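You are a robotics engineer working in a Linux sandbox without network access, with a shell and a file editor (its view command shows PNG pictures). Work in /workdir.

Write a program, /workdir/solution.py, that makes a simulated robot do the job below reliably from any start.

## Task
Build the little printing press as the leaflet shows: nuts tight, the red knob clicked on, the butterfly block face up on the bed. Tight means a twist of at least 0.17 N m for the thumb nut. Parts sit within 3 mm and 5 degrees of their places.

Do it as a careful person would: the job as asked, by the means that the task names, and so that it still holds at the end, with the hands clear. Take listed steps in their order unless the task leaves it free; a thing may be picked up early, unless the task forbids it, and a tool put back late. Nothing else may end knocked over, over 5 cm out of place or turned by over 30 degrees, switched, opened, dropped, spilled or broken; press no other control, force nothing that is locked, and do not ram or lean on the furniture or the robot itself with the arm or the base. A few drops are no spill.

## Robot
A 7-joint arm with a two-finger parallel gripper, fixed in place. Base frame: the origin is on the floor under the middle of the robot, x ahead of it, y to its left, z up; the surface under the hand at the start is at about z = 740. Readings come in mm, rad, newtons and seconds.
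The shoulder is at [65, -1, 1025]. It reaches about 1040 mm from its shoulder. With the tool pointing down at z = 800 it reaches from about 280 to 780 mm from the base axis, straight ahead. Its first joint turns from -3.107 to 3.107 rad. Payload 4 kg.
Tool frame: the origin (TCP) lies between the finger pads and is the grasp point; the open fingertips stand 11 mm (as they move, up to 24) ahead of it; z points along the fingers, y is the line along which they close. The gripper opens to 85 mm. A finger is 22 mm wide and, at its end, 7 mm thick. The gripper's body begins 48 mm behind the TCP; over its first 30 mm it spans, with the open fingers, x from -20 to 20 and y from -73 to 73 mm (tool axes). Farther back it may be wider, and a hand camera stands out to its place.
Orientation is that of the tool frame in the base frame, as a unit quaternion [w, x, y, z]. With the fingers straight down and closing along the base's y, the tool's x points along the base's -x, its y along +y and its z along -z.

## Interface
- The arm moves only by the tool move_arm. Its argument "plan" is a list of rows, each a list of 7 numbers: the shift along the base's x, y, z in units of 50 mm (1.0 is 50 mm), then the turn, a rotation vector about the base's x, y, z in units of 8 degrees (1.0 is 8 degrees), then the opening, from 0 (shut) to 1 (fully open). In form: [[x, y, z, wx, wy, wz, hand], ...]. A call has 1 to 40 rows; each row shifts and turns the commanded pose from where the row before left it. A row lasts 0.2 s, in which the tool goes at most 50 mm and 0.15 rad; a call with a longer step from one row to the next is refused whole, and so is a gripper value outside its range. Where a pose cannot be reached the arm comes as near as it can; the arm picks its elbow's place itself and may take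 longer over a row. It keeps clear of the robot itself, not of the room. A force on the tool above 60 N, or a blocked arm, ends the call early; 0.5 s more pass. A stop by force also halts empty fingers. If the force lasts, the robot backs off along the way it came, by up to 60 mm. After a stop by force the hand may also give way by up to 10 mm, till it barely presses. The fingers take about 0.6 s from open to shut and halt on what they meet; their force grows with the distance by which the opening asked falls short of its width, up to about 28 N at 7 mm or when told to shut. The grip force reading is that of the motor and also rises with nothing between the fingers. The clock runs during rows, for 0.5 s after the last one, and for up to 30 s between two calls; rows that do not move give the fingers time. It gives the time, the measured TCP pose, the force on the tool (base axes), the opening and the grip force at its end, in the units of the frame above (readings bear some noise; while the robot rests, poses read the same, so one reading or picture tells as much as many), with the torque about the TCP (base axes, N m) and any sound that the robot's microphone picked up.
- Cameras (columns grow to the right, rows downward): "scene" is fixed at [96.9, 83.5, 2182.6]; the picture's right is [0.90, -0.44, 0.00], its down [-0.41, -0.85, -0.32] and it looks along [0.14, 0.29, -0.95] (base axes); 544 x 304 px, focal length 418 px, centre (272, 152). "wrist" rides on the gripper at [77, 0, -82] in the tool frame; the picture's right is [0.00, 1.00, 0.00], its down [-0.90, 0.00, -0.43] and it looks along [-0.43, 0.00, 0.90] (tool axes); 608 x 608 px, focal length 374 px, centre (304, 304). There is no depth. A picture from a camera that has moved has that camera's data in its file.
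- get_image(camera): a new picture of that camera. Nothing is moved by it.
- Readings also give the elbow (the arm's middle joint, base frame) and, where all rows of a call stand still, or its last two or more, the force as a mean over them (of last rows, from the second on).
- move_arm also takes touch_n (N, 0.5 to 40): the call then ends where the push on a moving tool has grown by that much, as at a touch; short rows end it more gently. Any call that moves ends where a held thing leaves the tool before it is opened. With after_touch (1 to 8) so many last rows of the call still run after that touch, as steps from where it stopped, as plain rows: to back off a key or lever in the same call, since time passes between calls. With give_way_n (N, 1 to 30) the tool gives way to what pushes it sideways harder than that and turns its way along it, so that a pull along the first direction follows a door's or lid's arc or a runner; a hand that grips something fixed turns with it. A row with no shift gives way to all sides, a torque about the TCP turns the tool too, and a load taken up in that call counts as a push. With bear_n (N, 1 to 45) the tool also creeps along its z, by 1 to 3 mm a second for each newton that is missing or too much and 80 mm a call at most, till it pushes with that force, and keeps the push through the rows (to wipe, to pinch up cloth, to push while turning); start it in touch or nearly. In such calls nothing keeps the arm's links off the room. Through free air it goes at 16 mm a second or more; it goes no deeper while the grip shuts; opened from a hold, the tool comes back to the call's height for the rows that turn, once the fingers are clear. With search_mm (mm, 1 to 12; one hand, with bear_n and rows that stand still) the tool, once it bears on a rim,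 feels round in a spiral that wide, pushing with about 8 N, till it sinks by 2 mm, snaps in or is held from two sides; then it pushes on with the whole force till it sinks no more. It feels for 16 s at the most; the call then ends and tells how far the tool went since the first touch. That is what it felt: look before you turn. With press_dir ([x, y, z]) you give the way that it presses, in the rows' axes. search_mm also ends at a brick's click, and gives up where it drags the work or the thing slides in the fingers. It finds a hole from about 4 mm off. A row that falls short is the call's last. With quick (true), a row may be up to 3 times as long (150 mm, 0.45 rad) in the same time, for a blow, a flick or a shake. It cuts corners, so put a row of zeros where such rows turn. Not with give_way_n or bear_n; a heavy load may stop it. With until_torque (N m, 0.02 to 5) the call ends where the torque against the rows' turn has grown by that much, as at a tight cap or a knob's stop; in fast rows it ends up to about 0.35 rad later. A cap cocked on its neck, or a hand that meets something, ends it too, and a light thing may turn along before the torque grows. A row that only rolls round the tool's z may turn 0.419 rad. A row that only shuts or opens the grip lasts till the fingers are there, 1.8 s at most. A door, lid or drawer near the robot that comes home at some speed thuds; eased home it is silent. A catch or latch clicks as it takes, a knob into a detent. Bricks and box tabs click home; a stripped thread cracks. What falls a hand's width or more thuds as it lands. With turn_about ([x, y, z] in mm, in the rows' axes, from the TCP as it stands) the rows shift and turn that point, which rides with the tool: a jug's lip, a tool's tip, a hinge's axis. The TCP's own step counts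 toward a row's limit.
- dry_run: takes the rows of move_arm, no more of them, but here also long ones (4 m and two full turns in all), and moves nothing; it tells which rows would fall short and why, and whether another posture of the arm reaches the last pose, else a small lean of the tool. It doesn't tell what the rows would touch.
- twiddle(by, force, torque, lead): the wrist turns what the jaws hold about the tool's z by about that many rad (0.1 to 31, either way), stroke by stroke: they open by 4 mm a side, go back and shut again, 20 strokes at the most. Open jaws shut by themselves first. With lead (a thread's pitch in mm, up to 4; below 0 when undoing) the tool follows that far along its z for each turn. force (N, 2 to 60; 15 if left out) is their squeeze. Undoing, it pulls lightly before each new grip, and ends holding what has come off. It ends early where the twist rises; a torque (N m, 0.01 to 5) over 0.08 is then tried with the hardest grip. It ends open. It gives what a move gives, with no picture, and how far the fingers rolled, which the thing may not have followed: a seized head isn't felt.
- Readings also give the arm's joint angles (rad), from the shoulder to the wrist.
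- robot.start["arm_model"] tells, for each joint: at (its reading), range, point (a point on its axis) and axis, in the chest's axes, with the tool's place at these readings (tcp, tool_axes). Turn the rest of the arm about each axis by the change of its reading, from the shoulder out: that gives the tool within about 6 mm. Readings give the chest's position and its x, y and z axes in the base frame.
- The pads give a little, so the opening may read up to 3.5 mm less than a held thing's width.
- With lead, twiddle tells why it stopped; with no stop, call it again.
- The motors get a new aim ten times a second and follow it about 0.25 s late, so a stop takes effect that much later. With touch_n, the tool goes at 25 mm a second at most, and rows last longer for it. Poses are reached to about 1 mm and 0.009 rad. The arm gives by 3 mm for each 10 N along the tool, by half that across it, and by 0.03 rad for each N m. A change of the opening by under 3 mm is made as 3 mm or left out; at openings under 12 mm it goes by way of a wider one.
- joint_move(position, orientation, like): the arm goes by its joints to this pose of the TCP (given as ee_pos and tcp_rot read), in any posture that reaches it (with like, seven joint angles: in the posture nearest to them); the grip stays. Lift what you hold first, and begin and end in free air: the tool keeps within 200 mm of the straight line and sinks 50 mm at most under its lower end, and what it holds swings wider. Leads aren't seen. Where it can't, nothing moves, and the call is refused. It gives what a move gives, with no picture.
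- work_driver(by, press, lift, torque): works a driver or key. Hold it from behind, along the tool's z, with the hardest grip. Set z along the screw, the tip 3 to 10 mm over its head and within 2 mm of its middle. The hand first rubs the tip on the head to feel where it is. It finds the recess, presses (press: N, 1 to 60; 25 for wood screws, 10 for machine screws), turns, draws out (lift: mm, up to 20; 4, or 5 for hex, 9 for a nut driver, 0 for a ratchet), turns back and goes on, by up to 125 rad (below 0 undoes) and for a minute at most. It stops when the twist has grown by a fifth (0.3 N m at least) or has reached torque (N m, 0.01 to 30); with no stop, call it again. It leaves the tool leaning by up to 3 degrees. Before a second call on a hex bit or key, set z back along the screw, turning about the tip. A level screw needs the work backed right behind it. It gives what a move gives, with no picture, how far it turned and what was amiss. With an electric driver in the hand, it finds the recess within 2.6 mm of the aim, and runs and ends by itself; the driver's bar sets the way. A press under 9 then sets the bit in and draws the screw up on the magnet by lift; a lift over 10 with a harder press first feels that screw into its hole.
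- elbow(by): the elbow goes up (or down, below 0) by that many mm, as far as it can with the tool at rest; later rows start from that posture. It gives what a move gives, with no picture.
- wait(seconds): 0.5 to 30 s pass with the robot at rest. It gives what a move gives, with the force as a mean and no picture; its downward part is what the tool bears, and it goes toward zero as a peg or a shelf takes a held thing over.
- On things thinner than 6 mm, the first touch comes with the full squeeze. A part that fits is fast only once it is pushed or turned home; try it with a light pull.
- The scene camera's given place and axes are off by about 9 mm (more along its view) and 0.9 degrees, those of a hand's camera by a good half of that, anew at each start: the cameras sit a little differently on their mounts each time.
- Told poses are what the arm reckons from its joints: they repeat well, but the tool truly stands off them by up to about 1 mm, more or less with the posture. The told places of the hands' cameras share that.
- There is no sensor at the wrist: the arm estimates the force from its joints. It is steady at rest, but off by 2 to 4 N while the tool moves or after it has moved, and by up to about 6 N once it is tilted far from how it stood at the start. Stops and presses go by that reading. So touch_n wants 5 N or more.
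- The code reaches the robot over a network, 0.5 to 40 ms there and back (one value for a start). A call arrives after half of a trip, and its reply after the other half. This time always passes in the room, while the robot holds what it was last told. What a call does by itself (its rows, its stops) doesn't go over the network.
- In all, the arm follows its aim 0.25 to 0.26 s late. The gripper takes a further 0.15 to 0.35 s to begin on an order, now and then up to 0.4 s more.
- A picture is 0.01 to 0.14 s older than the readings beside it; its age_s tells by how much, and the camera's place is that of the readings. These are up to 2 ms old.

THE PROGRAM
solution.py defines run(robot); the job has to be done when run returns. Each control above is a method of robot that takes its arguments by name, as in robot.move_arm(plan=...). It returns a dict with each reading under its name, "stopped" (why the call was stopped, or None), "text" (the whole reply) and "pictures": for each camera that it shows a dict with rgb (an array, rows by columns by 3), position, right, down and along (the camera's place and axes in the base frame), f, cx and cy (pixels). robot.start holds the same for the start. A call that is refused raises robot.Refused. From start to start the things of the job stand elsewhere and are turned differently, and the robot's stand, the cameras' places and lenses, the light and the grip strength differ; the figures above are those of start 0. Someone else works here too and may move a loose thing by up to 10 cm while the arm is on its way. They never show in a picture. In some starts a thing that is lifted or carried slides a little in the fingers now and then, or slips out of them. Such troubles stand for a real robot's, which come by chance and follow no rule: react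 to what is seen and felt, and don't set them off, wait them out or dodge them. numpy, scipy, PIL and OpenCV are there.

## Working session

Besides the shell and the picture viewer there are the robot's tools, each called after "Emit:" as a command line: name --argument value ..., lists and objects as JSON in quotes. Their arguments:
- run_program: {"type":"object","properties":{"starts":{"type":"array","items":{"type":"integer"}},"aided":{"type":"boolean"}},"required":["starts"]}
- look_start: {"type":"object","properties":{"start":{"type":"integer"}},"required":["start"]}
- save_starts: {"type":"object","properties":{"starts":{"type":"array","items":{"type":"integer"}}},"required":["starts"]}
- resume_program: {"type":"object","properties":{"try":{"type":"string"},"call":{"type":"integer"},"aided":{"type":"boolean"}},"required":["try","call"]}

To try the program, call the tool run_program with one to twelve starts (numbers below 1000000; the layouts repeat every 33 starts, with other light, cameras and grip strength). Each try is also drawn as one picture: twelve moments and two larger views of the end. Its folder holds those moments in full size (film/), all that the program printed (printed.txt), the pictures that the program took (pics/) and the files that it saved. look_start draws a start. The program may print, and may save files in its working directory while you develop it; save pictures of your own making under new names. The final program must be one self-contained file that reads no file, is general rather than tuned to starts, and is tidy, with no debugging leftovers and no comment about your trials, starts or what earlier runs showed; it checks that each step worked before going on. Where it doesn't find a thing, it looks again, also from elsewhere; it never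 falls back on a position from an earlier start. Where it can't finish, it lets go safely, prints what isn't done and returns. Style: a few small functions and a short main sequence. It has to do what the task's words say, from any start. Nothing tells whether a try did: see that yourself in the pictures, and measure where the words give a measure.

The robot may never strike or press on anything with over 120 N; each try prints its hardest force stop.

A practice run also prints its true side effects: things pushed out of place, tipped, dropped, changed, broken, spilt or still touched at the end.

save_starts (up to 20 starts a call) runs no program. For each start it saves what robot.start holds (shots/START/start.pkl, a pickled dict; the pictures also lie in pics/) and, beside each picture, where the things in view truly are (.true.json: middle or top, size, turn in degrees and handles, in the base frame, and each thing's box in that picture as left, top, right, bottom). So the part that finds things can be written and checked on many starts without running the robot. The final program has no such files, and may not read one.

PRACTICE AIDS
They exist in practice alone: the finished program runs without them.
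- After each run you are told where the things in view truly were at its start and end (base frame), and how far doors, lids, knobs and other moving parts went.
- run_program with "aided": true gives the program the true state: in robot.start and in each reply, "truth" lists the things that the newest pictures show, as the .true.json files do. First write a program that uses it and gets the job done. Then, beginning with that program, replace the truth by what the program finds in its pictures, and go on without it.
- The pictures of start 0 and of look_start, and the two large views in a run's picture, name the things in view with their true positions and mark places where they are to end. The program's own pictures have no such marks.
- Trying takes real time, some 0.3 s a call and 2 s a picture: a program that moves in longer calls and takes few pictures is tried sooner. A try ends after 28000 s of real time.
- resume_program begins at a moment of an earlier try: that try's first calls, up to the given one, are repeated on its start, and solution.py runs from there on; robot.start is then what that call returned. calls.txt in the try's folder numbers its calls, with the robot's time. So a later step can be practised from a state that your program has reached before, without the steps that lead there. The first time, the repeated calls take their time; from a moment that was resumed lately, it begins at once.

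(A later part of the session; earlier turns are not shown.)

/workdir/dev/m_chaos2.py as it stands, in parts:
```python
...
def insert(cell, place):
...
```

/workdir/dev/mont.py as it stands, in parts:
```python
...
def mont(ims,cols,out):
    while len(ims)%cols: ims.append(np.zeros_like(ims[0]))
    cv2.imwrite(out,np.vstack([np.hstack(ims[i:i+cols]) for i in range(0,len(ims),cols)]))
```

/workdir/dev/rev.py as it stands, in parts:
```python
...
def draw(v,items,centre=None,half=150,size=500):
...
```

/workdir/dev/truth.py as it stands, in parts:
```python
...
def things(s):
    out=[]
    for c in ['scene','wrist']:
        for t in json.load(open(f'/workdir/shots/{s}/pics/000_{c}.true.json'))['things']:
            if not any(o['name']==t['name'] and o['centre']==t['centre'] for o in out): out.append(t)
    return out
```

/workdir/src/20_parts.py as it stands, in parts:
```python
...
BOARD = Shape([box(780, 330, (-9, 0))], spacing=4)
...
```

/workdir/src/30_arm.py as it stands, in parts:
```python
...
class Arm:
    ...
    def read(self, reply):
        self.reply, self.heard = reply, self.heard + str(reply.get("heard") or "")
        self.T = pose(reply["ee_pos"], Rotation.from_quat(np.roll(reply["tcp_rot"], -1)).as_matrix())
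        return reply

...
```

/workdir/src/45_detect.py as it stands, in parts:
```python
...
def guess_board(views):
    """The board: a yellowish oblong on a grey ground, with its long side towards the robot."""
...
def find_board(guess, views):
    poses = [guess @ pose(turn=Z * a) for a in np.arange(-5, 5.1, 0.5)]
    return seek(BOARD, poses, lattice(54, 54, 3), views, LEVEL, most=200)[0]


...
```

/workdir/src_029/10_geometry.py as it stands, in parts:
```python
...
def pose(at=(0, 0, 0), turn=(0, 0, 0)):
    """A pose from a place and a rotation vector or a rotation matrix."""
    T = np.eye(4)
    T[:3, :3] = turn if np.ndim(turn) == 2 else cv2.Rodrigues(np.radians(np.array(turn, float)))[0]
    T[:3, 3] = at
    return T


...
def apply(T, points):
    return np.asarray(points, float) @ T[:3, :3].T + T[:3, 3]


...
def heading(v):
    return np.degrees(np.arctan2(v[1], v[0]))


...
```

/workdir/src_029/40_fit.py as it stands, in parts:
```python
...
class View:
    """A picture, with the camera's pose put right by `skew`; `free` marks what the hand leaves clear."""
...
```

Emit:
run_program --starts '[297,298,299,300,301,302,303,304,305,306]' --aided true

```text
start 297: the program ran to its end; ended at 979 s after 461 calls; force stops 0; side effects: none; picture: runs/031_start297/film.png
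truly, at the start (base frame, mm): press base middle [291.0, 455.0, 813.0], turned -22.0 degrees; side frame middle [149.0, 655.0, 795.0], turned 103.0 degrees; bearing block middle [97.0, 698.0, 760.0], turned -175.0 degrees; bridge bar middle [170.0, 777.0, 752.0], turned -54.0 degrees; side frame middle [465.0, 420.0, 795.0], turned -39.0 degrees; bearing block middle [534.0, 375.0, 760.0], turned -12.0 degrees; bridge bar middle [319.0, 220.0, 754.0], turned -143.0 degrees; drive roller middle [353.0, 252.0, 774.0], turned -134.0 degrees; top roller middle [10.0, 567.0, 774.0], turned -133.0 degrees; press bed middle [118.0, 501.0, 753.0], turned -41.0 degrees; butterfly printing block middle [580.0, 296.0, 754.0], turned -112.0 degrees; thumb nut middle [9.0, 748.0, 755.0], turned 0.0 degrees; thumb nut middle [-12.0, 516.0, 755.0], turned 43.0 degrees; thumb nut middle [499.0, 301.0, 755.0], turned -177.0 degrees; thumb nut middle [422.0, 354.0, 755.0], turned 92.0 degrees; drive knob middle [454.0, 160.0, 781.0], turned -133.0 degrees
truly, at the end (base frame, mm): press base middle [291.0, 455.0, 813.0], turned -22.0 degrees; side frame middle [250.0, 473.0, 811.0], turned -23.0 degrees; bearing block middle [250.0, 473.0, 846.0], turned 157.0 degrees; bridge bar middle [170.0, 777.0, 752.0], turned -54.0 degrees; side frame middle [333.0, 439.0, 811.0], turned -21.0 degrees; bearing block middle [333.0, 439.0, 846.0], turned -20.0 degrees; top roller middle [291.0, 456.0, 828.0], turned 68.0 degrees; press bed middle [291.0, 456.0, 809.0], turned -22.0 degrees; butterfly printing block middle [580.0, 296.0, 754.0], turned -112.0 degrees; thumb nut middle [9.0, 748.0, 755.0], turned 0.0 degrees; thumb nut middle [-12.0, 516.0, 755.0], turned 43.0 degrees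; thumb nut middle [499.0, 301.0, 755.0], turned -177.0 degrees; thumb nut middle [422.0, 354.0, 755.0], turned 92.0 degrees; drive knob middle [454.0, 160.0, 781.0], turned -133.0 degrees; yellow brush cloth middle [24.0, 982.0, 761.0], its own corners [[27.0, 866.0, 744.0], [41.0, 971.0, 741.0], [-3.0, 1076.0, 741.0], [-45.0, 895.0, 741.0]], 23% lying open; press board middle [258.0, 453.0, 753.0], turned -43.0 degrees
Traceback (most recent call last):
  File "solution.py", line 1566, in run
    _run(Recorder(robot))
    ~~~~^^^^^^^^^^^^^^^^^
  File "solution.py", line 1434, in run
    persist(cell, *steps[0])
    ~~~~~~~^^^^^^^^^^^^^^^^^
  File "solution.py", line 1413, in persist
    return build(cell, kind, at)
  File "solution.py", line 1555, in build
    raise RuntimeError("given up")
RuntimeError: given up

8 troubles

start 298: the program ran to its end; ended at 2195 s after 792 calls; force stops 0; side effects: none; picture: runs/031_start298/film.png
truly, at the start (base frame, mm): press base middle [497.0, 398.0, 813.0], turned 143.0 degrees; side frame middle [607.0, 552.0, 795.0], turned 82.0 degrees; bearing block middle [325.0, 649.0, 760.0], turned 155.0 degrees; bridge bar middle [305.0, 574.0, 754.0], turned 54.0 degrees; side frame middle [754.0, 360.0, 795.0], turned 130.0 degrees; bearing block middle [515.0, 211.0, 760.0], turned 110.0 degrees; bridge bar middle [697.0, 255.0, 754.0], turned -36.0 degrees; drive roller middle [596.0, 220.0, 774.0], turned -136.0 degrees; top roller middle [266.0, 549.0, 774.0], turned -136.0 degrees; press bed middle [372.0, 478.0, 753.0], turned -43.0 degrees; butterfly printing block middle [629.0, 281.0, 754.0], turned -128.0 degrees; thumb nut middle [260.0, 678.0, 755.0], turned 171.0 degrees; thumb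 nut middle [179.0, 537.0, 755.0], turned -91.0 degrees; thumb nut middle [752.0, 124.0, 755.0], turned 20.0 degrees; thumb nut middle [758.0, 250.0, 755.0], turned 173.0 degrees; drive knob middle [693.0, 123.0, 781.0], turned -135.0 degrees
truly, at the end (base frame, mm): press base middle [497.0, 398.0, 813.0], turned 143.0 degrees; side frame middle [532.0, 370.0, 811.0], turned 142.0 degrees; bearing block middle [462.0, 426.0, 846.0], turned 142.0 degrees; bridge bar middle [462.0, 425.0, 863.0], turned -37.0 degrees; side frame middle [462.0, 425.0, 811.0], turned 143.0 degrees; bearing block middle [533.0, 370.0, 846.0], turned 142.0 degrees; bridge bar middle [532.0, 370.0, 863.0], turned -38.0 degrees; drive roller middle [491.0, 403.0, 790.0], turned 53.0 degrees; top roller middle [497.0, 397.0, 828.0], turned 52.0 degrees; press bed middle [497.0, 399.0, 809.0], turned -37.0 degrees; butterfly printing block middle [530.0, 442.0, 818.0], turned 143.0 degrees; thumb nut middle [477.0, 445.0, 874.0], turned 131.0 degrees; thumb nut middle [447.0, 405.0, 874.0], turned -130.0 degrees; thumb nut middle [517.0, 351.0, 874.0], turned 38.0 degrees; thumb nut middle [548.0, 391.0, 874.0], turned -31.0 degrees; drive knob middle [444.0, 439.0, 790.0], turned 53.0 degrees
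3 troubles

start 299: the program ran to its end; ended at 1739 s after 737 calls; force stops 0; side effects: none; picture: runs/031_start299/film.png
truly, at the start (base frame, mm): press base middle [487.0, 430.0, 813.0], turned 137.0 degrees; side frame middle [553.0, 531.0, 795.0], turned 43.0 degrees; bearing block middle [282.0, 669.0, 760.0], turned 72.0 degrees; bridge bar middle [256.0, 728.0, 754.0], turned 133.0 degrees; side frame middle [576.0, 289.0, 795.0], turned 40.0 degrees; bearing block middle [562.0, 115.0, 760.0], turned -158.0 degrees; bridge bar middle [712.0, 351.0, 754.0], turned -129.0 degrees; drive roller middle [529.0, 222.0, 774.0], turned -134.0 degrees; top roller middle [187.0, 539.0, 774.0], turned -134.0 degrees; press bed middle [295.0, 472.0, 753.0], turned -41.0 degrees; butterfly printing block middle [606.0, 51.0, 754.0], turned -162.0 degrees; thumb nut middle [102.0, 557.0, 755.0], turned 143.0 degrees; thumb nut middle [363.0, 295.0, 755.0], turned 130.0 degrees; thumb nut middle [428.0, 231.0, 755.0], turned 29.0 degrees; thumb nut middle [453.0, 189.0, 755.0], turned -147.0 degrees; drive knob middle [630.0, 130.0, 781.0], turned -133.0 degrees
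truly, at the end (base frame, mm): press base middle [487.0, 430.0, 813.0], turned 137.0 degrees; side frame middle [455.0, 461.0, 811.0], turned 137.0 degrees; bridge bar middle [454.0, 461.0, 863.0], turned -43.0 degrees; side frame middle [520.0, 399.0, 811.0], turned -43.0 degrees; bridge bar middle [519.0, 399.0, 863.0], turned -43.0 degrees; top roller middle [487.0, 430.0, 828.0], turned 47.0 degrees; press bed middle [488.0, 430.0, 809.0], turned -43.0 degrees; butterfly printing block middle [606.0, 51.0, 754.0], turned -162.0 degrees; thumb nut middle [102.0, 557.0, 755.0], turned 151.0 degrees; thumb nut middle [536.0, 417.0, 874.0], turned 112.0 degrees; thumb nut middle [437.0, 442.0, 874.0], turned 72.0 degrees; thumb nut middle [502.0, 381.0, 880.0], turned -121.0 degrees; drive knob middle [630.0, 130.0, 781.0], turned -133.0 degrees; yellow brush cloth middle [201.0, 946.0, 761.0], its own corners [[204.0, 831.0, 744.0], [218.0, 936.0, 741.0], [174.0, 1041.0, 741.0], [132.0, 860.0, 741.0]], 23% lying open; press leaflet middle [635.0, 711.0, 873.0], turned -40.0 degrees; press board middle [435.0, 424.0, 753.0], turned -43.0 degrees
Traceback (most recent call last):
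  File "solution.py", line 1566, in run
    _run(Recorder(robot))
    ~~~~^^^^^^^^^^^^^^^^^
  File "solution.py", line 1434, in run
    persist(cell, *steps[0])
    ~~~~~~~^^^^^^^^^^^^^^^^^
  File "solution.py", line 1413, in persist
    return build(cell, kind, at)
  File "solution.py", line 1555, in build
    raise RuntimeError("given up")
RuntimeError: given up

8 troubles

start 300: the program ran to its end; ended at 2204 s after 966 calls; force stops 0; side effects: none; picture: runs/031_start300/film.png
truly, at the start (base frame, mm): press base middle [374.0, 85.0, 813.0], turned -88.0 degrees; side frame middle [510.0, 286.0, 795.0], turned -90.0 degrees; bearing block middle [315.0, 341.0, 760.0], turned 164.0 degrees; bridge bar middle [604.0, 483.0, 753.0], turned -132.0 degrees; side frame middle [604.0, -89.0, 795.0], turned -10.0 degrees; bearing block middle [449.0, -60.0, 760.0], turned 87.0 degrees; bridge bar middle [517.0, -64.0, 754.0], turned -77.0 degrees; drive roller middle [377.0, -116.0, 774.0], turned 179.0 degrees; top roller middle [376.0, 350.0, 774.0], turned 179.0 degrees; press bed middle [401.0, 225.0, 753.0], turned -88.0 degrees; butterfly printing block middle [318.0, -189.0, 754.0], turned 12.0 degrees; thumb nut middle [363.0, 510.0, 746.0], turned -70.0 degrees; thumb nut middle [607.0, 355.0, 755.0], turned -107.0 degrees; thumb nut middle [450.0, -172.0, 755.0], turned 67.0 degrees; thumb nut middle [587.0, -174.0, 755.0], turned 130.0 degrees; drive knob middle [377.0, -253.0, 781.0], turned 180.0 degrees
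truly, at the end (base frame, mm): press base middle [374.0, 85.0, 813.0], turned -88.0 degrees; side frame middle [373.0, 130.0, 811.0], turned -88.0 degrees; bridge bar middle [376.0, 41.0, 863.0], turned 92.0 degrees; side frame middle [376.0, 40.0, 811.0], turned 92.0 degrees; bridge bar middle [372.0, 129.0, 863.0], turned -88.0 degrees; drive roller middle [375.0, 79.0, 790.0], turned -178.0 degrees; top roller middle [375.0, 86.0, 828.0], turned -178.0 degrees; press bed middle [374.0, 86.0, 809.0], turned -88.0 degrees; butterfly printing block middle [318.0, -189.0, 754.0], turned 12.0 degrees; thumb nut middle [431.0, 94.0, 819.0], turned -54.0 degrees; thumb nut middle [397.0, 131.0, 874.0], turned -65.0 degrees; thumb nut middle [347.0, 129.0, 874.0], turned 97.0 degrees; thumb nut middle [400.0, 42.0, 874.0], turned 85.0 degrees; drive knob middle [377.0, -253.0, 781.0], turned 180.0 degrees; yellow brush cloth middle [661.0, 627.0, 761.0], its own corners [[582.0, 543.0, 744.0], [665.0, 608.0, 741.0], [709.0, 713.0, 741.0], [551.0, 615.0, 741.0]], 23% lying open; press board middle [461.0, 90.0, 753.0], turned -90.0 degrees
Traceback (most recent call last):
  File "solution.py", line 1566, in run
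    _run(Recorder(robot))
    ~~~~^^^^^^^^^^^^^^^^^
  File "solution.py", line 1434, in run
    persist(cell, *steps[0])
    ~~~~~~~^^^^^^^^^^^^^^^^^
  File "solution.py", line 1413, in persist
    return build(cell, kind, at)
  File "solution.py", line 1555, in build
    raise RuntimeError("given up")
RuntimeError: given up

10 troubles

start 301: the program ran to its end; ended at 774 s after 362 calls; force stops 1, the hardest at 60 N; side effects: none; picture: runs/031_start301/film.png
truly, at the start (base frame, mm): press base middle [390.0, 375.0, 813.0], turned -45.0 degrees; side frame middle [248.0, 569.0, 795.0], turned -129.0 degrees; bearing block middle [267.0, 630.0, 760.0], turned -150.0 degrees; bridge bar middle [234.0, 694.0, 754.0], turned -15.0 degrees; side frame middle [580.0, 247.0, 795.0], turned 77.0 degrees; bearing block middle [485.0, 57.0, 760.0], turned 51.0 degrees; bridge bar middle [507.0, 179.0, 754.0], turned -128.0 degrees; drive roller middle [454.0, 149.0, 774.0], turned -135.0 degrees; top roller middle [125.0, 478.0, 774.0], turned -135.0 degrees; press bed middle [231.0, 407.0, 753.0], turned -43.0 degrees; butterfly printing block middle [443.0, 247.0, 754.0], turned -51.0 degrees; thumb nut middle [29.0, 617.0, 746.0], turned -3.0 degrees; thumb nut middle [361.0, 614.0, 746.0], turned -128.0 degrees; thumb nut middle [621.0, 88.0, 755.0], turned 105.0 degrees; thumb nut middle [401.0, 117.0, 755.0], turned -175.0 degrees; drive knob middle [552.0, 53.0, 781.0], turned -135.0 degrees
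truly, at the end (base frame, mm): press base middle [390.0, 375.0, 813.0], turned -45.0 degrees; side frame middle [359.0, 407.0, 811.0], turned -45.0 degrees; bearing block middle [358.0, 407.0, 846.0], turned 135.0 degrees; bridge bar middle [234.0, 694.0, 754.0], turned -15.0 degrees; side frame middle [421.0, 345.0, 811.0], turned -45.0 degrees; bearing block middle [413.0, 353.0, 853.0], turned 45.0 degrees; bridge bar middle [507.0, 179.0, 754.0], turned -128.0 degrees; drive roller middle [395.0, 371.0, 790.0], turned -135.0 degrees; top roller middle [390.0, 376.0, 828.0], turned -135.0 degrees; press bed middle [390.0, 376.0, 809.0], turned -45.0 degrees; butterfly printing block middle [443.0, 248.0, 754.0], turned -51.0 degrees; thumb nut middle [29.0, 617.0, 746.0], turned -3.0 degrees; thumb nut middle [361.0, 614.0, 746.0], turned -128.0 degrees; thumb nut middle [621.0, 88.0, 755.0], turned 105.0 degrees; thumb nut middle [401.0, 117.0, 755.0], turned -175.0 degrees; drive knob middle [552.0, 53.0, 781.0], turned -135.0 degrees
Traceback (most recent call last):
  File "solution.py", line 1566, in run
    _run(Recorder(robot))
    ~~~~^^^^^^^^^^^^^^^^^
  File "solution.py", line 1434, in run
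    persist(cell, *steps[0])
    ~~~~~~~^^^^^^^^^^^^^^^^^
  File "solution.py", line 1413, in persist
    return build(cell, kind, at)
  File "solution.py", line 1555, in build
    raise RuntimeError("given up")
RuntimeError: given up

6 troubles

start 302: the program ran to its end; ended at 1641 s after 655 calls; force stops 0; side effects: none; picture: runs/031_start302/film.png
truly, at the start (base frame, mm): press base middle [269.0, 395.0, 813.0], turned 129.0 degrees; side frame middle [317.0, 583.0, 795.0], turned 13.0 degrees; bearing block middle [363.0, 705.0, 751.0], turned -36.0 degrees; bridge bar middle [168.0, 759.0, 754.0], turned 124.0 degrees; side frame middle [608.0, 356.0, 795.0], turned 63.0 degrees; bearing block middle [403.0, 158.0, 760.0], turned 21.0 degrees; bridge bar middle [566.0, 320.0, 754.0], turned 53.0 degrees; drive roller middle [419.0, 255.0, 774.0], turned -136.0 degrees; top roller middle [90.0, 584.0, 774.0], turned -136.0 degrees; press bed middle [195.0, 513.0, 753.0], turned -43.0 degrees; butterfly printing block middle [601.0, 232.0, 754.0], turned 166.0 degrees; thumb nut middle [6.0, 629.0, 755.0], turned 96.0 degrees; thumb nut middle [21.0, 568.0, 755.0], turned 51.0 degrees; thumb nut middle [487.0, 247.0, 755.0], turned -117.0 degrees; thumb nut middle [494.0, 190.0, 755.0], turned 149.0 degrees; drive knob middle [516.0, 159.0, 781.0], turned -135.0 degrees
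truly, at the end (base frame, mm): press base middle [269.0, 394.0, 813.0], turned 129.0 degrees; side frame middle [297.0, 360.0, 811.0], turned 128.0 degrees; bridge bar middle [241.0, 429.0, 863.0], turned 129.0 degrees; side frame middle [242.0, 429.0, 811.0], turned 130.0 degrees; bridge bar middle [296.0, 359.0, 863.0], turned 129.0 degrees; top roller middle [270.0, 395.0, 828.0], turned -141.0 degrees; press bed middle [268.0, 393.0, 809.0], turned -51.0 degrees; butterfly printing block middle [601.0, 232.0, 754.0], turned 166.0 degrees; thumb nut middle [6.0, 629.0, 755.0], turned 96.0 degrees; thumb nut middle [221.0, 414.0, 874.0], turned 34.0 degrees; thumb nut middle [316.0, 375.0, 874.0], turned -106.0 degrees; thumb nut middle [462.0, 224.0, 755.0], turned -101.0 degrees; drive knob middle [517.0, 159.0, 781.0], turned -135.0 degrees; yellow brush cloth middle [95.0, 982.0, 761.0], its own corners [[98.0, 866.0, 744.0], [112.0, 971.0, 741.0], [68.0, 1076.0, 741.0], [26.0, 895.0, 741.0]], 23% lying open; press leaflet middle [525.0, 728.0, 873.0], turned -40.0 degrees; press board middle [333.0, 460.0, 753.0], turned -45.0 degrees
Traceback (most recent call last):
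  File "solution.py", line 1566, in run
    _run(Recorder(robot))
    ~~~~^^^^^^^^^^^^^^^^^
  File "solution.py", line 1434, in run
    persist(cell, *steps[0])
    ~~~~~~~^^^^^^^^^^^^^^^^^
  File "solution.py", line 1413, in persist
    return build(cell, kind, at)
  File "solution.py", line 1555, in build
    raise RuntimeError("given up")
RuntimeError: given up

6 troubles

start 303: the program ran to its end; ended at 1548 s after 623 calls; force stops 0; side effects: none; picture: runs/031_start303/film.png
truly, at the start (base frame, mm): press base middle [291.0, 429.0, 813.0], turned -38.0 degrees; side frame middle [305.0, 701.0, 795.0], turned -74.0 degrees; bearing block middle [211.0, 690.0, 760.0], turned -138.0 degrees; bridge bar middle [221.0, 780.0, 754.0], turned -75.0 degrees; side frame middle [528.0, 455.0, 795.0], turned -170.0 degrees; bearing block middle [494.0, 267.0, 760.0], turned 107.0 degrees; bridge bar middle [612.0, 297.0, 754.0], turned -7.0 degrees; drive roller middle [419.0, 255.0, 774.0], turned -136.0 degrees; top roller middle [90.0, 584.0, 774.0], turned -136.0 degrees; press bed middle [154.0, 494.0, 753.0], turned 130.0 degrees; butterfly printing block middle [477.0, 393.0, 754.0], turned 42.0 degrees; thumb nut middle [28.0, 729.0, 751.0], turned -136.0 degrees; thumb nut middle [139.0, 631.0, 755.0], turned -112.0 degrees; thumb nut middle [480.0, 90.0, 755.0], turned 6.0 degrees; thumb nut middle [332.0, 277.0, 755.0], turned -31.0 degrees; drive knob middle [516.0, 159.0, 781.0], turned -135.0 degrees
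truly, at the end (base frame, mm): press base middle [291.0, 428.0, 813.0], turned -38.0 degrees; side frame middle [256.0, 456.0, 811.0], turned 142.0 degrees; bridge bar middle [257.0, 455.0, 863.0], turned 142.0 degrees; side frame middle [327.0, 401.0, 811.0], turned -38.0 degrees; bridge bar middle [326.0, 402.0, 863.0], turned -38.0 degrees; top roller middle [292.0, 429.0, 828.0], turned -128.0 degrees; press bed middle [292.0, 428.0, 809.0], turned 142.0 degrees; butterfly printing block middle [477.0, 393.0, 754.0], turned 42.0 degrees; thumb nut middle [217.0, 497.0, 755.0], turned 82.0 degrees; thumb nut middle [342.0, 421.0, 874.0], turned -157.0 degrees; thumb nut middle [480.0, 90.0, 755.0], turned 6.0 degrees; thumb nut middle [241.0, 436.0, 874.0], turned -132.0 degrees; drive knob middle [516.0, 159.0, 781.0], turned -135.0 degrees; yellow brush cloth middle [95.0, 982.0, 761.0], its own corners [[98.0, 866.0, 744.0], [112.0, 971.0, 741.0], [68.0, 1076.0, 741.0], [26.0, 895.0, 741.0]], 23% lying open; press board middle [333.0, 460.0, 753.0], turned -45.0 degrees
Traceback (most recent call last):
  File "solution.py", line 1566, in run
    _run(Recorder(robot))
    ~~~~^^^^^^^^^^^^^^^^^
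  File "solution.py", line 1434, in run
    persist(cell, *steps[0])
    ~~~~~~~^^^^^^^^^^^^^^^^^
  File "solution.py", line 1413, in persist
    return build(cell, kind, at)
  File "solution.py", line 1555, in build
    raise RuntimeError("given up")
RuntimeError: given up

6 troubles

start 304: the program ran to its end; ended at 1287 s after 663 calls; force stops 0; side effects: none; picture: runs/031_start304/film.png
truly, at the start (base frame, mm): press base middle [325.0, 312.0, 813.0], turned 139.0 degrees; side frame middle [234.0, 528.0, 795.0], turned 115.0 degrees; bearing block middle [228.0, 746.0, 751.0], turned 169.0 degrees; bridge bar middle [45.0, 450.0, 754.0], turned 95.0 degrees; side frame middle [684.0, 163.0, 795.0], turned 137.0 degrees; bearing block middle [551.0, 298.0, 760.0], turned -180.0 degrees; bridge bar middle [531.0, 196.0, 754.0], turned -16.0 degrees; drive roller middle [454.0, 149.0, 774.0], turned -136.0 degrees; top roller middle [125.0, 478.0, 774.0], turned -136.0 degrees; press bed middle [231.0, 407.0, 753.0], turned -43.0 degrees; butterfly printing block middle [366.0, 151.0, 754.0], turned -92.0 degrees; thumb nut middle [127.0, 549.0, 755.0], turned 76.0 degrees; thumb nut middle [272.0, 694.0, 752.0], turned -97.0 degrees; thumb nut middle [426.0, 107.0, 755.0], turned 179.0 degrees; thumb nut middle [635.0, 288.0, 755.0], turned 169.0 degrees; drive knob middle [552.0, 53.0, 781.0], turned -135.0 degrees
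truly, at the end (base frame, mm): press base middle [325.0, 312.0, 813.0], turned 139.0 degrees; side frame middle [358.0, 283.0, 811.0], turned -41.0 degrees; bridge bar middle [291.0, 341.0, 863.0], turned 139.0 degrees; side frame middle [291.0, 342.0, 811.0], turned 139.0 degrees; bridge bar middle [358.0, 283.0, 863.0], turned -41.0 degrees; drive roller middle [319.0, 317.0, 790.0], turned 49.0 degrees; top roller middle [325.0, 313.0, 828.0], turned -131.0 degrees; press bed middle [325.0, 312.0, 809.0], turned -41.0 degrees; butterfly printing block middle [366.0, 151.0, 754.0], turned -92.0 degrees; thumb nut middle [127.0, 549.0, 755.0], turned 76.0 degrees; thumb nut middle [273.0, 694.0, 752.0], turned -97.0 degrees; thumb nut middle [375.0, 302.0, 880.0], turned 161.0 degrees; thumb nut middle [635.0, 289.0, 755.0], turned 167.0 degrees; drive knob middle [552.0, 53.0, 781.0], turned -135.0 degrees; yellow brush cloth middle [130.0, 876.0, 761.0], its own corners [[133.0, 760.0, 744.0], [147.0, 865.0, 741.0], [103.0, 970.0, 741.0], [61.0, 789.0, 741.0]], 23% lying open; press board middle [368.0, 354.0, 753.0], turned -45.0 degrees
Traceback (most recent call last):
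  File "solution.py", line 1566, in run
    _run(Recorder(robot))
    ~~~~^^^^^^^^^^^^^^^^^
  File "solution.py", line 1434, in run
    persist(cell, *steps[0])
    ~~~~~~~^^^^^^^^^^^^^^^^^
  File "solution.py", line 1413, in persist
    return build(cell, kind, at)
  File "solution.py", line 1555, in build
    raise RuntimeError("given up")
RuntimeError: given up

9 troubles

start 305: the program crashed; ended at 201 s after 106 calls; force stops 0; side effects: none; picture: runs/031_start305/film.png
truly, at the start (base frame, mm): press base middle [471.0, 36.0, 813.0], turned -5.0 degrees; side frame middle [550.0, 171.0, 795.0], turned 75.0 degrees; bearing block middle [284.0, 276.0, 751.0], turned 163.0 degrees; bridge bar middle [644.0, 280.0, 747.0], turned 163.0 degrees; side frame middle [560.0, -184.0, 795.0], turned -21.0 degrees; bearing block middle [483.0, -273.0, 760.0], turned 88.0 degrees; bridge bar middle [526.0, -334.0, 754.0], turned -150.0 degrees; drive roller middle [377.0, -166.0, 774.0], turned 179.0 degrees; top roller middle [376.0, 300.0, 774.0], turned 179.0 degrees; press bed middle [385.0, 190.0, 753.0], turned 89.0 degrees; butterfly printing block middle [474.0, -179.0, 754.0], turned 35.0 degrees; thumb nut middle [462.0, 424.0, 755.0], turned -79.0 degrees; thumb nut middle [600.0, 299.0, 755.0], turned -2.0 degrees; thumb nut middle [532.0, -272.0, 755.0], turned 170.0 degrees; thumb nut middle [582.0, -336.0, 755.0], turned -1.0 degrees; drive knob middle [377.0, -303.0, 781.0], turned 180.0 degrees
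truly, at the end (base frame, mm): press base middle [471.0, 36.0, 813.0], turned -5.0 degrees; side frame middle [550.0, 171.0, 795.0], turned 75.0 degrees; bearing block middle [284.0, 276.0, 751.0], turned 163.0 degrees; bridge bar middle [644.0, 280.0, 747.0], turned 163.0 degrees; side frame middle [560.0, -184.0, 795.0], turned -21.0 degrees; bearing block middle [483.0, -273.0, 760.0], turned 88.0 degrees; bridge bar middle [526.0, -334.0, 754.0], turned -150.0 degrees; drive roller middle [377.0, -166.0, 774.0], turned 179.0 degrees; top roller middle [376.0, 300.0, 774.0], turned 179.0 degrees; press bed middle [385.0, 190.0, 753.0], turned 89.0 degrees; butterfly printing block middle [474.0, -179.0, 754.0], turned 35.0 degrees; thumb nut middle [462.0, 424.0, 755.0], turned -79.0 degrees; thumb nut middle [600.0, 299.0, 755.0], turned -2.0 degrees; thumb nut middle [532.0, -272.0, 755.0], turned 170.0 degrees; thumb nut middle [582.0, -336.0, 755.0], turned -1.0 degrees; drive knob middle [377.0, -303.0, 781.0], turned 180.0 degrees
Stopped: the base wasn't found. Not done: side frame, side frame, drive roller, bed, top roller, bearing block, bearing block, bridge bar, bridge bar, thumb nut, thumb nut, thumb nut, thumb nut, knob, butterfly block
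Traceback (most recent call last):
  File "solution.py", line 1569, in run
    print(sum("TROUBLE" in n for n in LOG["notes"]), "troubles")
                                      ~~~^^^^^^^^^
KeyError: 'notes'

start 306: the program ran to its end; ended at 1862 s after 634 calls; force stops 0; side effects: none; picture: runs/031_start306/film.png
truly, at the start (base frame, mm): press base middle [390.0, 375.0, 813.0], turned -45.0 degrees; side frame middle [375.0, 542.0, 795.0], turned -96.0 degrees; bearing block middle [191.0, 304.0, 760.0], turned 41.0 degrees; bridge bar middle [145.0, 689.0, 753.0], turned 165.0 degrees; side frame middle [528.0, 312.0, 795.0], turned -65.0 degrees; bearing block middle [465.0, 243.0, 760.0], turned -148.0 degrees; bridge bar middle [682.0, 216.0, 754.0], turned 148.0 degrees; drive roller middle [454.0, 149.0, 774.0], turned -135.0 degrees; top roller middle [125.0, 478.0, 774.0], turned -136.0 degrees; press bed middle [242.0, 438.0, 753.0], turned -37.0 degrees; butterfly printing block middle [407.0, 87.0, 754.0], turned 77.0 degrees; thumb nut middle [27.0, 610.0, 746.0], turned 64.0 degrees; thumb nut middle [149.0, 552.0, 755.0], turned 166.0 degrees; thumb nut middle [732.0, 200.0, 755.0], turned 4.0 degrees; thumb nut middle [566.0, 192.0, 755.0], turned 49.0 degrees; drive knob middle [552.0, 53.0, 781.0], turned -135.0 degrees
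truly, at the end (base frame, mm): press base middle [390.0, 376.0, 813.0], turned -45.0 degrees; side frame middle [358.0, 407.0, 811.0], turned -45.0 degrees; bearing block middle [421.0, 345.0, 846.0], turned -45.0 degrees; bridge bar middle [358.0, 407.0, 863.0], turned 135.0 degrees; side frame middle [421.0, 345.0, 811.0], turned 135.0 degrees; bearing block middle [358.0, 408.0, 846.0], turned -45.0 degrees; bridge bar middle [420.0, 344.0, 863.0], turned 135.0 degrees; drive roller middle [394.0, 372.0, 790.0], turned -135.0 degrees; top roller middle [389.0, 377.0, 828.0], turned -135.0 degrees; press bed middle [390.0, 377.0, 809.0], turned -45.0 degrees; butterfly printing block middle [350.0, 337.0, 818.0], turned -45.0 degrees; thumb nut middle [376.0, 425.0, 874.0], turned 14.0 degrees; thumb nut middle [340.0, 389.0, 874.0], turned 90.0 degrees; thumb nut middle [403.0, 326.0, 874.0], turned 10.0 degrees; thumb nut middle [439.0, 362.0, 874.0], turned 62.0 degrees; press board middle [368.0, 354.0, 753.0], turned -45.0 degrees
3 troubles
```

```bash
cd /workdir; ls runs/031_start305 runs/031_start305/pics | head -30; head -30 runs/031_start305/calls.txt | cut -c1-200; cat dev/mont.py
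```

```text
runs/031_start305:
calls.txt
film
film.png
pics
printed.txt
solution.py

runs/031_start305/pics:
000_scene.json
000_scene.png
000_wrist.json
000_wrist.png
005_wrist.json
005_wrist.png
007_wrist.json
007_wrist.png
009_wrist.json
009_wrist.png
012_wrist.json
012_wrist.png
014_wrist.json
014_wrist.png
016_wrist.json
016_wrist.png
019_wrist.json
019_wrist.png
021_wrist.json
021_wrist.png
023_wrist.json
1 12.4 s joint_move
2 20.2 s move_arm
3 20.2 s get_image
4 22.1 s move_arm
5 22.2 s get_image
6 24.7 s move_arm
7 24.8 s get_image
8 27.1 s move_arm
9 27.1 s get_image
10 29.3 s move_arm
11 29.3 s get_image
12 31.5 s move_arm
13 31.6 s get_image
14 33.7 s move_arm
15 33.7 s get_image
16 35.9 s move_arm
17 35.9 s get_image
18 38.1 s move_arm
19 38.1 s get_image
20 40.7 s move_arm
21 40.7 s get_image
22 59.0 s move_arm
23 59.0 s get_image
24 61.0 s move_arm
25 61.0 s get_image
26 63.5 s move_arm
27 63.6 s get_image
28 66.2 s move_arm
29 66.2 s get_image
30 68.3 s move_arm
import cv2,numpy as np,glob,sys
def mont(ims,cols,out):
    while len(ims)%cols: ims.append(np.zeros_like(ims[0]))
    cv2.imwrite(out,np.vstack([np.hstack(ims[i:i+cols]) for i in range(0,len(ims),cols)]))
```

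```bash
cd /workdir && cat > dev/t_x.py <<'E'
exec(open('/workdir/dev/rev.py').read())
d='/workdir/runs/031_start305/pics/'
def pic(f):
    p=dict(rgb=cv2.imread(f)[:,:,::-1].copy()); p.update(json.load(open(f[:-4]+'.json'))); return p
fs=sorted(glob.glob(d+'*_wrist.png'))
board=guess_board([View(pic(d+'000_scene.png')),View(pic(fs[0]),opening=85)]); print(board[:3,3],heading(board[:3,0]))
views=[View(pic(f),opening=85) for f in fs[1:11]]
b=find_board(board,views); print(b[:3,3],heading(b[:3,0]))
ims=[cv2.resize(cv2.imread(d+'000_scene.png'),(400,400))]+[draw(v,[(BOARD,b)],None,304,400) for v in [View(pic(fs[0]),opening=85)]+views]
mont(ims,4,'/workdir/pics/a.png')
E
OMP_NUM_THREADS=1 python dev/t_x.py
```

```text
[377.8  689.99 749.  ] -4.5
[355.7  665.16 749.  ] 0.7527219956620298
```

View /workdir/pics/a.png

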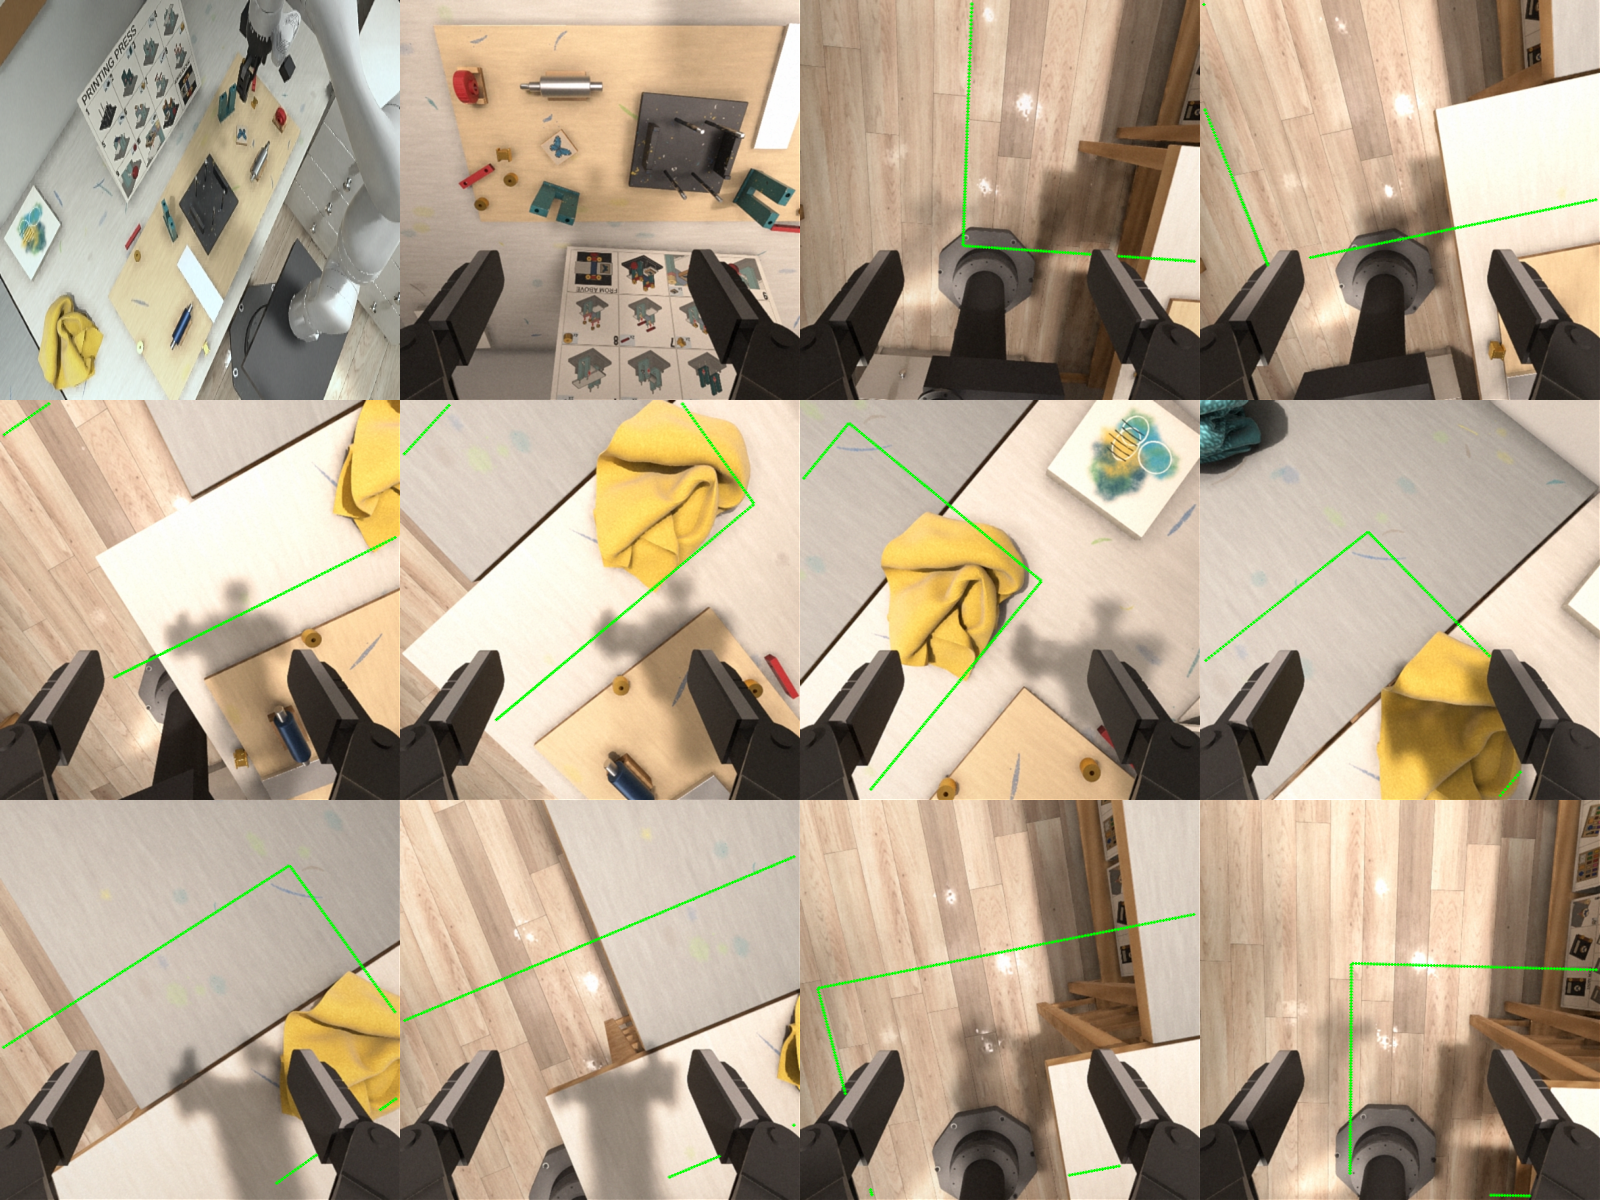

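Emit:
save_starts --starts '[305,1001,1002,1003,1004,1005,1006,1007,1008,1009,1010,1011,1012,1013,1014,1015,1016,1017,1018,1019]'

```text
shots/305: start.pkl, pics/000_scene.true.json, pics/000_wrist.true.json
shots/1001: start.pkl, pics/000_scene.true.json, pics/000_wrist.true.json
shots/1002: start.pkl, pics/000_scene.true.json, pics/000_wrist.true.json
shots/1003: start.pkl, pics/000_scene.true.json, pics/000_wrist.true.json
shots/1004: start.pkl, pics/000_scene.true.json, pics/000_wrist.true.json
shots/1005: start.pkl, pics/000_scene.true.json, pics/000_wrist.true.json
shots/1006: start.pkl, pics/000_scene.true.json, pics/000_wrist.true.json
shots/1007: start.pkl, pics/000_scene.true.json, pics/000_wrist.true.json
shots/1008: start.pkl, pics/000_scene.true.json, pics/000_wrist.true.json
shots/1009: start.pkl, pics/000_scene.true.json, pics/000_wrist.true.json
shots/1010: start.pkl, pics/000_scene.true.json, pics/000_wrist.true.json
shots/1011: start.pkl, pics/000_scene.true.json, pics/000_wrist.true.json
shots/1012: start.pkl, pics/000_scene.true.json, pics/000_wrist.true.json
shots/1013: start.pkl, pics/000_scene.true.json, pics/000_wrist.true.json
shots/1014: start.pkl, pics/000_scene.true.json, pics/000_wrist.true.json
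shots/1015: start.pkl, pics/000_scene.true.json, pics/000_wrist.true.json
shots/1016: start.pkl, pics/000_scene.true.json, pics/000_wrist.true.json
shots/1017: start.pkl, pics/000_scene.true.json, pics/000_wrist.true.json
shots/1018: start.pkl, pics/000_scene.true.json, pics/000_wrist.true.json
shots/1019: start.pkl, pics/000_scene.true.json, pics/000_wrist.true.json
```

```bash
cd /workdir; ls shots | wc -l; ls shots/305 shots/305/pics; cat dev/truth.py; du -sh runs shots; df -h /workdir | tail -1
```

```text
56
shots/305:
pics
start.pkl

shots/305/pics:
000_scene.json
000_scene.png
000_scene.true.json
000_wrist.json
000_wrist.png
000_wrist.true.json
import json,numpy as np
def things(s):
    out=[]
    for c in ['scene','wrist']:
        for t in json.load(open(f'/workdir/shots/{s}/pics/000_{c}.true.json'))['things']:
            if not any(o['name']==t['name'] and o['centre']==t['centre'] for o in out): out.append(t)
    return out
6.5G	runs
131M	shots
/dev/vda        252G  8.1G   74G  10% /
```

Emit:
save_starts --starts '[1020,1021,1022,1023,1024,1025,1026,1027,1028,1029,1030,1031,1032,1033,1034,1035,1036,1037,1038,1039]'

```text
shots/1020: start.pkl, pics/000_scene.true.json, pics/000_wrist.true.json
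shots/1021: start.pkl, pics/000_scene.true.json, pics/000_wrist.true.json
shots/1022: start.pkl, pics/000_scene.true.json, pics/000_wrist.true.json
shots/1023: start.pkl, pics/000_scene.true.json, pics/000_wrist.true.json
shots/1024: start.pkl, pics/000_scene.true.json, pics/000_wrist.true.json
shots/1025: start.pkl, pics/000_scene.true.json, pics/000_wrist.true.json
shots/1026: start.pkl, pics/000_scene.true.json, pics/000_wrist.true.json
shots/1027: start.pkl, pics/000_scene.true.json, pics/000_wrist.true.json
shots/1028: start.pkl, pics/000_scene.true.json, pics/000_wrist.true.json
shots/1029: start.pkl, pics/000_scene.true.json, pics/000_wrist.true.json
shots/1030: start.pkl, pics/000_scene.true.json, pics/000_wrist.true.json
shots/1031: start.pkl, pics/000_scene.true.json, pics/000_wrist.true.json
shots/1032: start.pkl, pics/000_scene.true.json, pics/000_wrist.true.json
shots/1033: start.pkl, pics/000_scene.true.json, pics/000_wrist.true.json
shots/1034: start.pkl, pics/000_scene.true.json, pics/000_wrist.true.json
shots/1035: start.pkl, pics/000_scene.true.json, pics/000_wrist.true.json
shots/1036: start.pkl, pics/000_scene.true.json, pics/000_wrist.true.json
shots/1037: start.pkl, pics/000_scene.true.json, pics/000_wrist.true.json
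shots/1038: start.pkl, pics/000_scene.true.json, pics/000_wrist.true.json
shots/1039: start.pkl, pics/000_scene.true.json, pics/000_wrist.true.json
```

Emit:
save_starts --starts '[1040,1041,1042,1043,1044,1045,1046,1047,1048,1049,1050,1051,1052,1053,1054,1055,1056,1057,1058,1059]'

```text
shots/1040: start.pkl, pics/000_scene.true.json, pics/000_wrist.true.json
shots/1041: start.pkl, pics/000_scene.true.json, pics/000_wrist.true.json
shots/1042: start.pkl, pics/000_scene.true.json, pics/000_wrist.true.json
shots/1043: start.pkl, pics/000_scene.true.json, pics/000_wrist.true.json
shots/1044: start.pkl, pics/000_scene.true.json, pics/000_wrist.true.json
shots/1045: start.pkl, pics/000_scene.true.json, pics/000_wrist.true.json
shots/1046: start.pkl, pics/000_scene.true.json, pics/000_wrist.true.json
shots/1047: start.pkl, pics/000_scene.true.json, pics/000_wrist.true.json
shots/1048: start.pkl, pics/000_scene.true.json, pics/000_wrist.true.json
shots/1049: start.pkl, pics/000_scene.true.json, pics/000_wrist.true.json
shots/1050: start.pkl, pics/000_scene.true.json, pics/000_wrist.true.json
shots/1051: start.pkl, pics/000_scene.true.json, pics/000_wrist.true.json
shots/1052: start.pkl, pics/000_scene.true.json, pics/000_wrist.true.json
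shots/1053: start.pkl, pics/000_scene.true.json, pics/000_wrist.true.json
shots/1054: start.pkl, pics/000_scene.true.json, pics/000_wrist.true.json
shots/1055: start.pkl, pics/000_scene.true.json, pics/000_wrist.true.json
shots/1056: start.pkl, pics/000_scene.true.json, pics/000_wrist.true.json
shots/1057: start.pkl, pics/000_scene.true.json, pics/000_wrist.true.json
shots/1058: start.pkl, pics/000_scene.true.json, pics/000_wrist.true.json
shots/1059: start.pkl, pics/000_scene.true.json, pics/000_wrist.true.json
```

Emit:
save_starts --starts '[1060,1061,1062,1063,1064,1065,1066,1067,1068,1069,1070,1071,1072,1073,1074,1075,1076,1077,1078,1079]'

```text
shots/1060: start.pkl, pics/000_scene.true.json, pics/000_wrist.true.json
shots/1061: start.pkl, pics/000_scene.true.json, pics/000_wrist.true.json
shots/1062: start.pkl, pics/000_scene.true.json, pics/000_wrist.true.json
shots/1063: start.pkl, pics/000_scene.true.json, pics/000_wrist.true.json
shots/1064: start.pkl, pics/000_scene.true.json, pics/000_wrist.true.json
shots/1065: start.pkl, pics/000_scene.true.json, pics/000_wrist.true.json
shots/1066: start.pkl, pics/000_scene.true.json, pics/000_wrist.true.json
shots/1067: start.pkl, pics/000_scene.true.json, pics/000_wrist.true.json
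shots/1068: start.pkl, pics/000_scene.true.json, pics/000_wrist.true.json
shots/1069: start.pkl, pics/000_scene.true.json, pics/000_wrist.true.json
shots/1070: start.pkl, pics/000_scene.true.json, pics/000_wrist.true.json
shots/1071: start.pkl, pics/000_scene.true.json, pics/000_wrist.true.json
shots/1072: start.pkl, pics/000_scene.true.json, pics/000_wrist.true.json
shots/1073: start.pkl, pics/000_scene.true.json, pics/000_wrist.true.json
shots/1074: start.pkl, pics/000_scene.true.json, pics/000_wrist.true.json
shots/1075: start.pkl, pics/000_scene.true.json, pics/000_wrist.true.json
shots/1076: start.pkl, pics/000_scene.true.json, pics/000_wrist.true.json
shots/1077: start.pkl, pics/000_scene.true.json, pics/000_wrist.true.json
shots/1078: start.pkl, pics/000_scene.true.json, pics/000_wrist.true.json
shots/1079: start.pkl, pics/000_scene.true.json, pics/000_wrist.true.json
```

Emit:
save_starts --starts '[1080,1081,1082,1083,1084,1085,1086,1087,1088,1089,1090,1091,1092,1093,1094,1095,1096,1097,1098,1099]'

```text
shots/1080: start.pkl, pics/000_scene.true.json, pics/000_wrist.true.json
shots/1081: start.pkl, pics/000_scene.true.json, pics/000_wrist.true.json
shots/1082: start.pkl, pics/000_scene.true.json, pics/000_wrist.true.json
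shots/1083: start.pkl, pics/000_scene.true.json, pics/000_wrist.true.json
shots/1084: start.pkl, pics/000_scene.true.json, pics/000_wrist.true.json
shots/1085: start.pkl, pics/000_scene.true.json, pics/000_wrist.true.json
shots/1086: start.pkl, pics/000_scene.true.json, pics/000_wrist.true.json
shots/1087: start.pkl, pics/000_scene.true.json, pics/000_wrist.true.json
shots/1088: start.pkl, pics/000_scene.true.json, pics/000_wrist.true.json
shots/1089: start.pkl, pics/000_scene.true.json, pics/000_wrist.true.json
shots/1090: start.pkl, pics/000_scene.true.json, pics/000_wrist.true.json
shots/1091: start.pkl, pics/000_scene.true.json, pics/000_wrist.true.json
shots/1092: start.pkl, pics/000_scene.true.json, pics/000_wrist.true.json
shots/1093: start.pkl, pics/000_scene.true.json, pics/000_wrist.true.json
shots/1094: start.pkl, pics/000_scene.true.json, pics/000_wrist.true.json
shots/1095: start.pkl, pics/000_scene.true.json, pics/000_wrist.true.json
shots/1096: start.pkl, pics/000_scene.true.json, pics/000_wrist.true.json
shots/1097: start.pkl, pics/000_scene.true.json, pics/000_wrist.true.json
shots/1098: start.pkl, pics/000_scene.true.json, pics/000_wrist.true.json
shots/1099: start.pkl, pics/000_scene.true.json, pics/000_wrist.true.json
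```

```bash
cd /workdir; cat > dev/t_x.py <<'E'
import sys;sys.path.insert(0,'/workdir/dev')
from truth import *
import glob
# board pose per layout, from the rollers and knob in their cradles
for L in range(33):
    ss=[int(d.split('/')[-1]) for d in glob.glob('/workdir/shots/*') if int(d.split('/')[-1])%33==L]
    b={(tuple(t['centre'][:2]),t['yaw']) for s in ss for t in things(s) if t['name']=='press board'}
    print(L,len(ss),b,end='; ')
E
python dev/t_x.py
```

```text
0 6 set(); 1 5 set(); 2 4 set(); 3 4 set(); 4 4 set(); 5 4 set(); 6 4 set(); 7 4 set(); 8 5 set(); 9 4 {((368.0, 354.0), -45.0)}; 10 4 set(); 11 4 set(); 12 4 set(); 13 4 set(); 14 4 set(); 15 4 set(); 16 4 set(); 17 4 set(); 18 4 set(); 19 4 set(); 20 4 set(); 21 4 {((439.0, 354.0), -45.0)}; 22 4 set(); 23 4 set(); 24 4 set(); 25 4 set(); 26 4 set(); 27 4 set(); 28 4 set(); 29 4 set(); 30 4 set(); 31 4 set(); 32 4 set(); 
```

```bash
cd /workdir && cat > dev/boards.py <<'E'
exec(open('/workdir/dev/rev.py').read())
from truth import things
TRUE={}
for d in glob.glob('/workdir/shots/*'):
    s=int(d.split('/')[-1]); T={t['name']:np.array(t['centre']) for t in things(s)}
    if 'top roller' in T and 'drive knob' in T:
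        a=heading(T['drive knob']-T['top roller']); TRUE[s%33]=pose(T['top roller']*(1,1,0)+Z*749,Z*a)@pose((260,85,0))
def pic(f):
    p=dict(rgb=cv2.imread(f)[:,:,::-1].copy()); p.update(json.load(open(f[:-4]+'.json'))); return p
SETS={}
for d in sorted(glob.glob('/workdir/runs/*_start*'))+glob.glob('/workdir/shots/*'):
    s=int(d.split('/')[-1].split('start')[-1])
    if s not in SETS and not d.split('/')[-1].startswith(('026','027')) and glob.glob(d+'/pics/000_scene.png') or 'shots' in d: SETS[s]=d
def start_views(s): return [View(pic(SETS[s]+'/pics/000_scene.png')),View(pic(SETS[s]+'/pics/000_wrist.png'),opening=85)]
def err(s,T):
    return norm(apply(T,BOARD.corners)-apply(TRUE[s%33],BOARD.corners),axis=1).max()
E
cat > dev/t_board.py <<'E'
exec(open('/workdir/dev/boards.py').read())
import time
from multiprocessing import Pool
cv2.setNumThreads(1)
def one(s): return s,round(err(s,guess_board(start_views(s))))
t0=time.time()
R=Pool(2).map(one,sorted(SETS)); print(len(R),len(TRUE),round(time.time()-t0),sorted(R,key=lambda r:-r[1])[:15])
print({k:(tuple(np.round(T[:2,3]).astype(int).tolist()),round(heading(T[:3,0]))) for k,T in sorted(TRUE.items())})
E
OMP_NUM_THREADS=1 timeout 570 python dev/t_board.py
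```

```text
217 33 341 [(305, 1183), (1083, 787), (1020, 696), (194, 50), (1007, 41), (1036, 41), (20, 40), (5, 39), (1079, 37), (280, 36), (1003, 36), (1060, 36), (1051, 31), (1087, 31), (14, 30)]
{0: ((259, 454), -43), 1: ((510, 426), -45), 2: ((436, 425), -43), 3: ((462, 90), -90), 4: ((369, 355), -45), 5: ((334, 461), -45), 6: ((334, 461), -45), 7: ((369, 355), -45), 8: ((461, 40), -90), 9: ((369, 355), -45), 10: ((298, 426), -45), 11: ((441, 431), -45), 12: ((376, 347), -46), 13: ((359, 355), -45), 14: ((409, 467), -43), 15: ((298, 497), -45), 16: ((444, -59), -89), 17: ((340, 453), -46), 18: ((369, 426), -45), 19: ((475, 391), -45), 20: ((293, 440), -44), 21: ((440, 355), -45), 22: ((475, 391), -45), 23: ((279, 456), -46), 24: ((440, 425), -45), 25: ((462, 90), -90), 26: ((319, 389), -44), 27: ((521, 218), -46), 28: ((263, 461), -45), 29: ((298, 426), -45), 30: ((456, 90), -90), 31: ((475, 391), -45), 32: ((440, 425), -45)}
```

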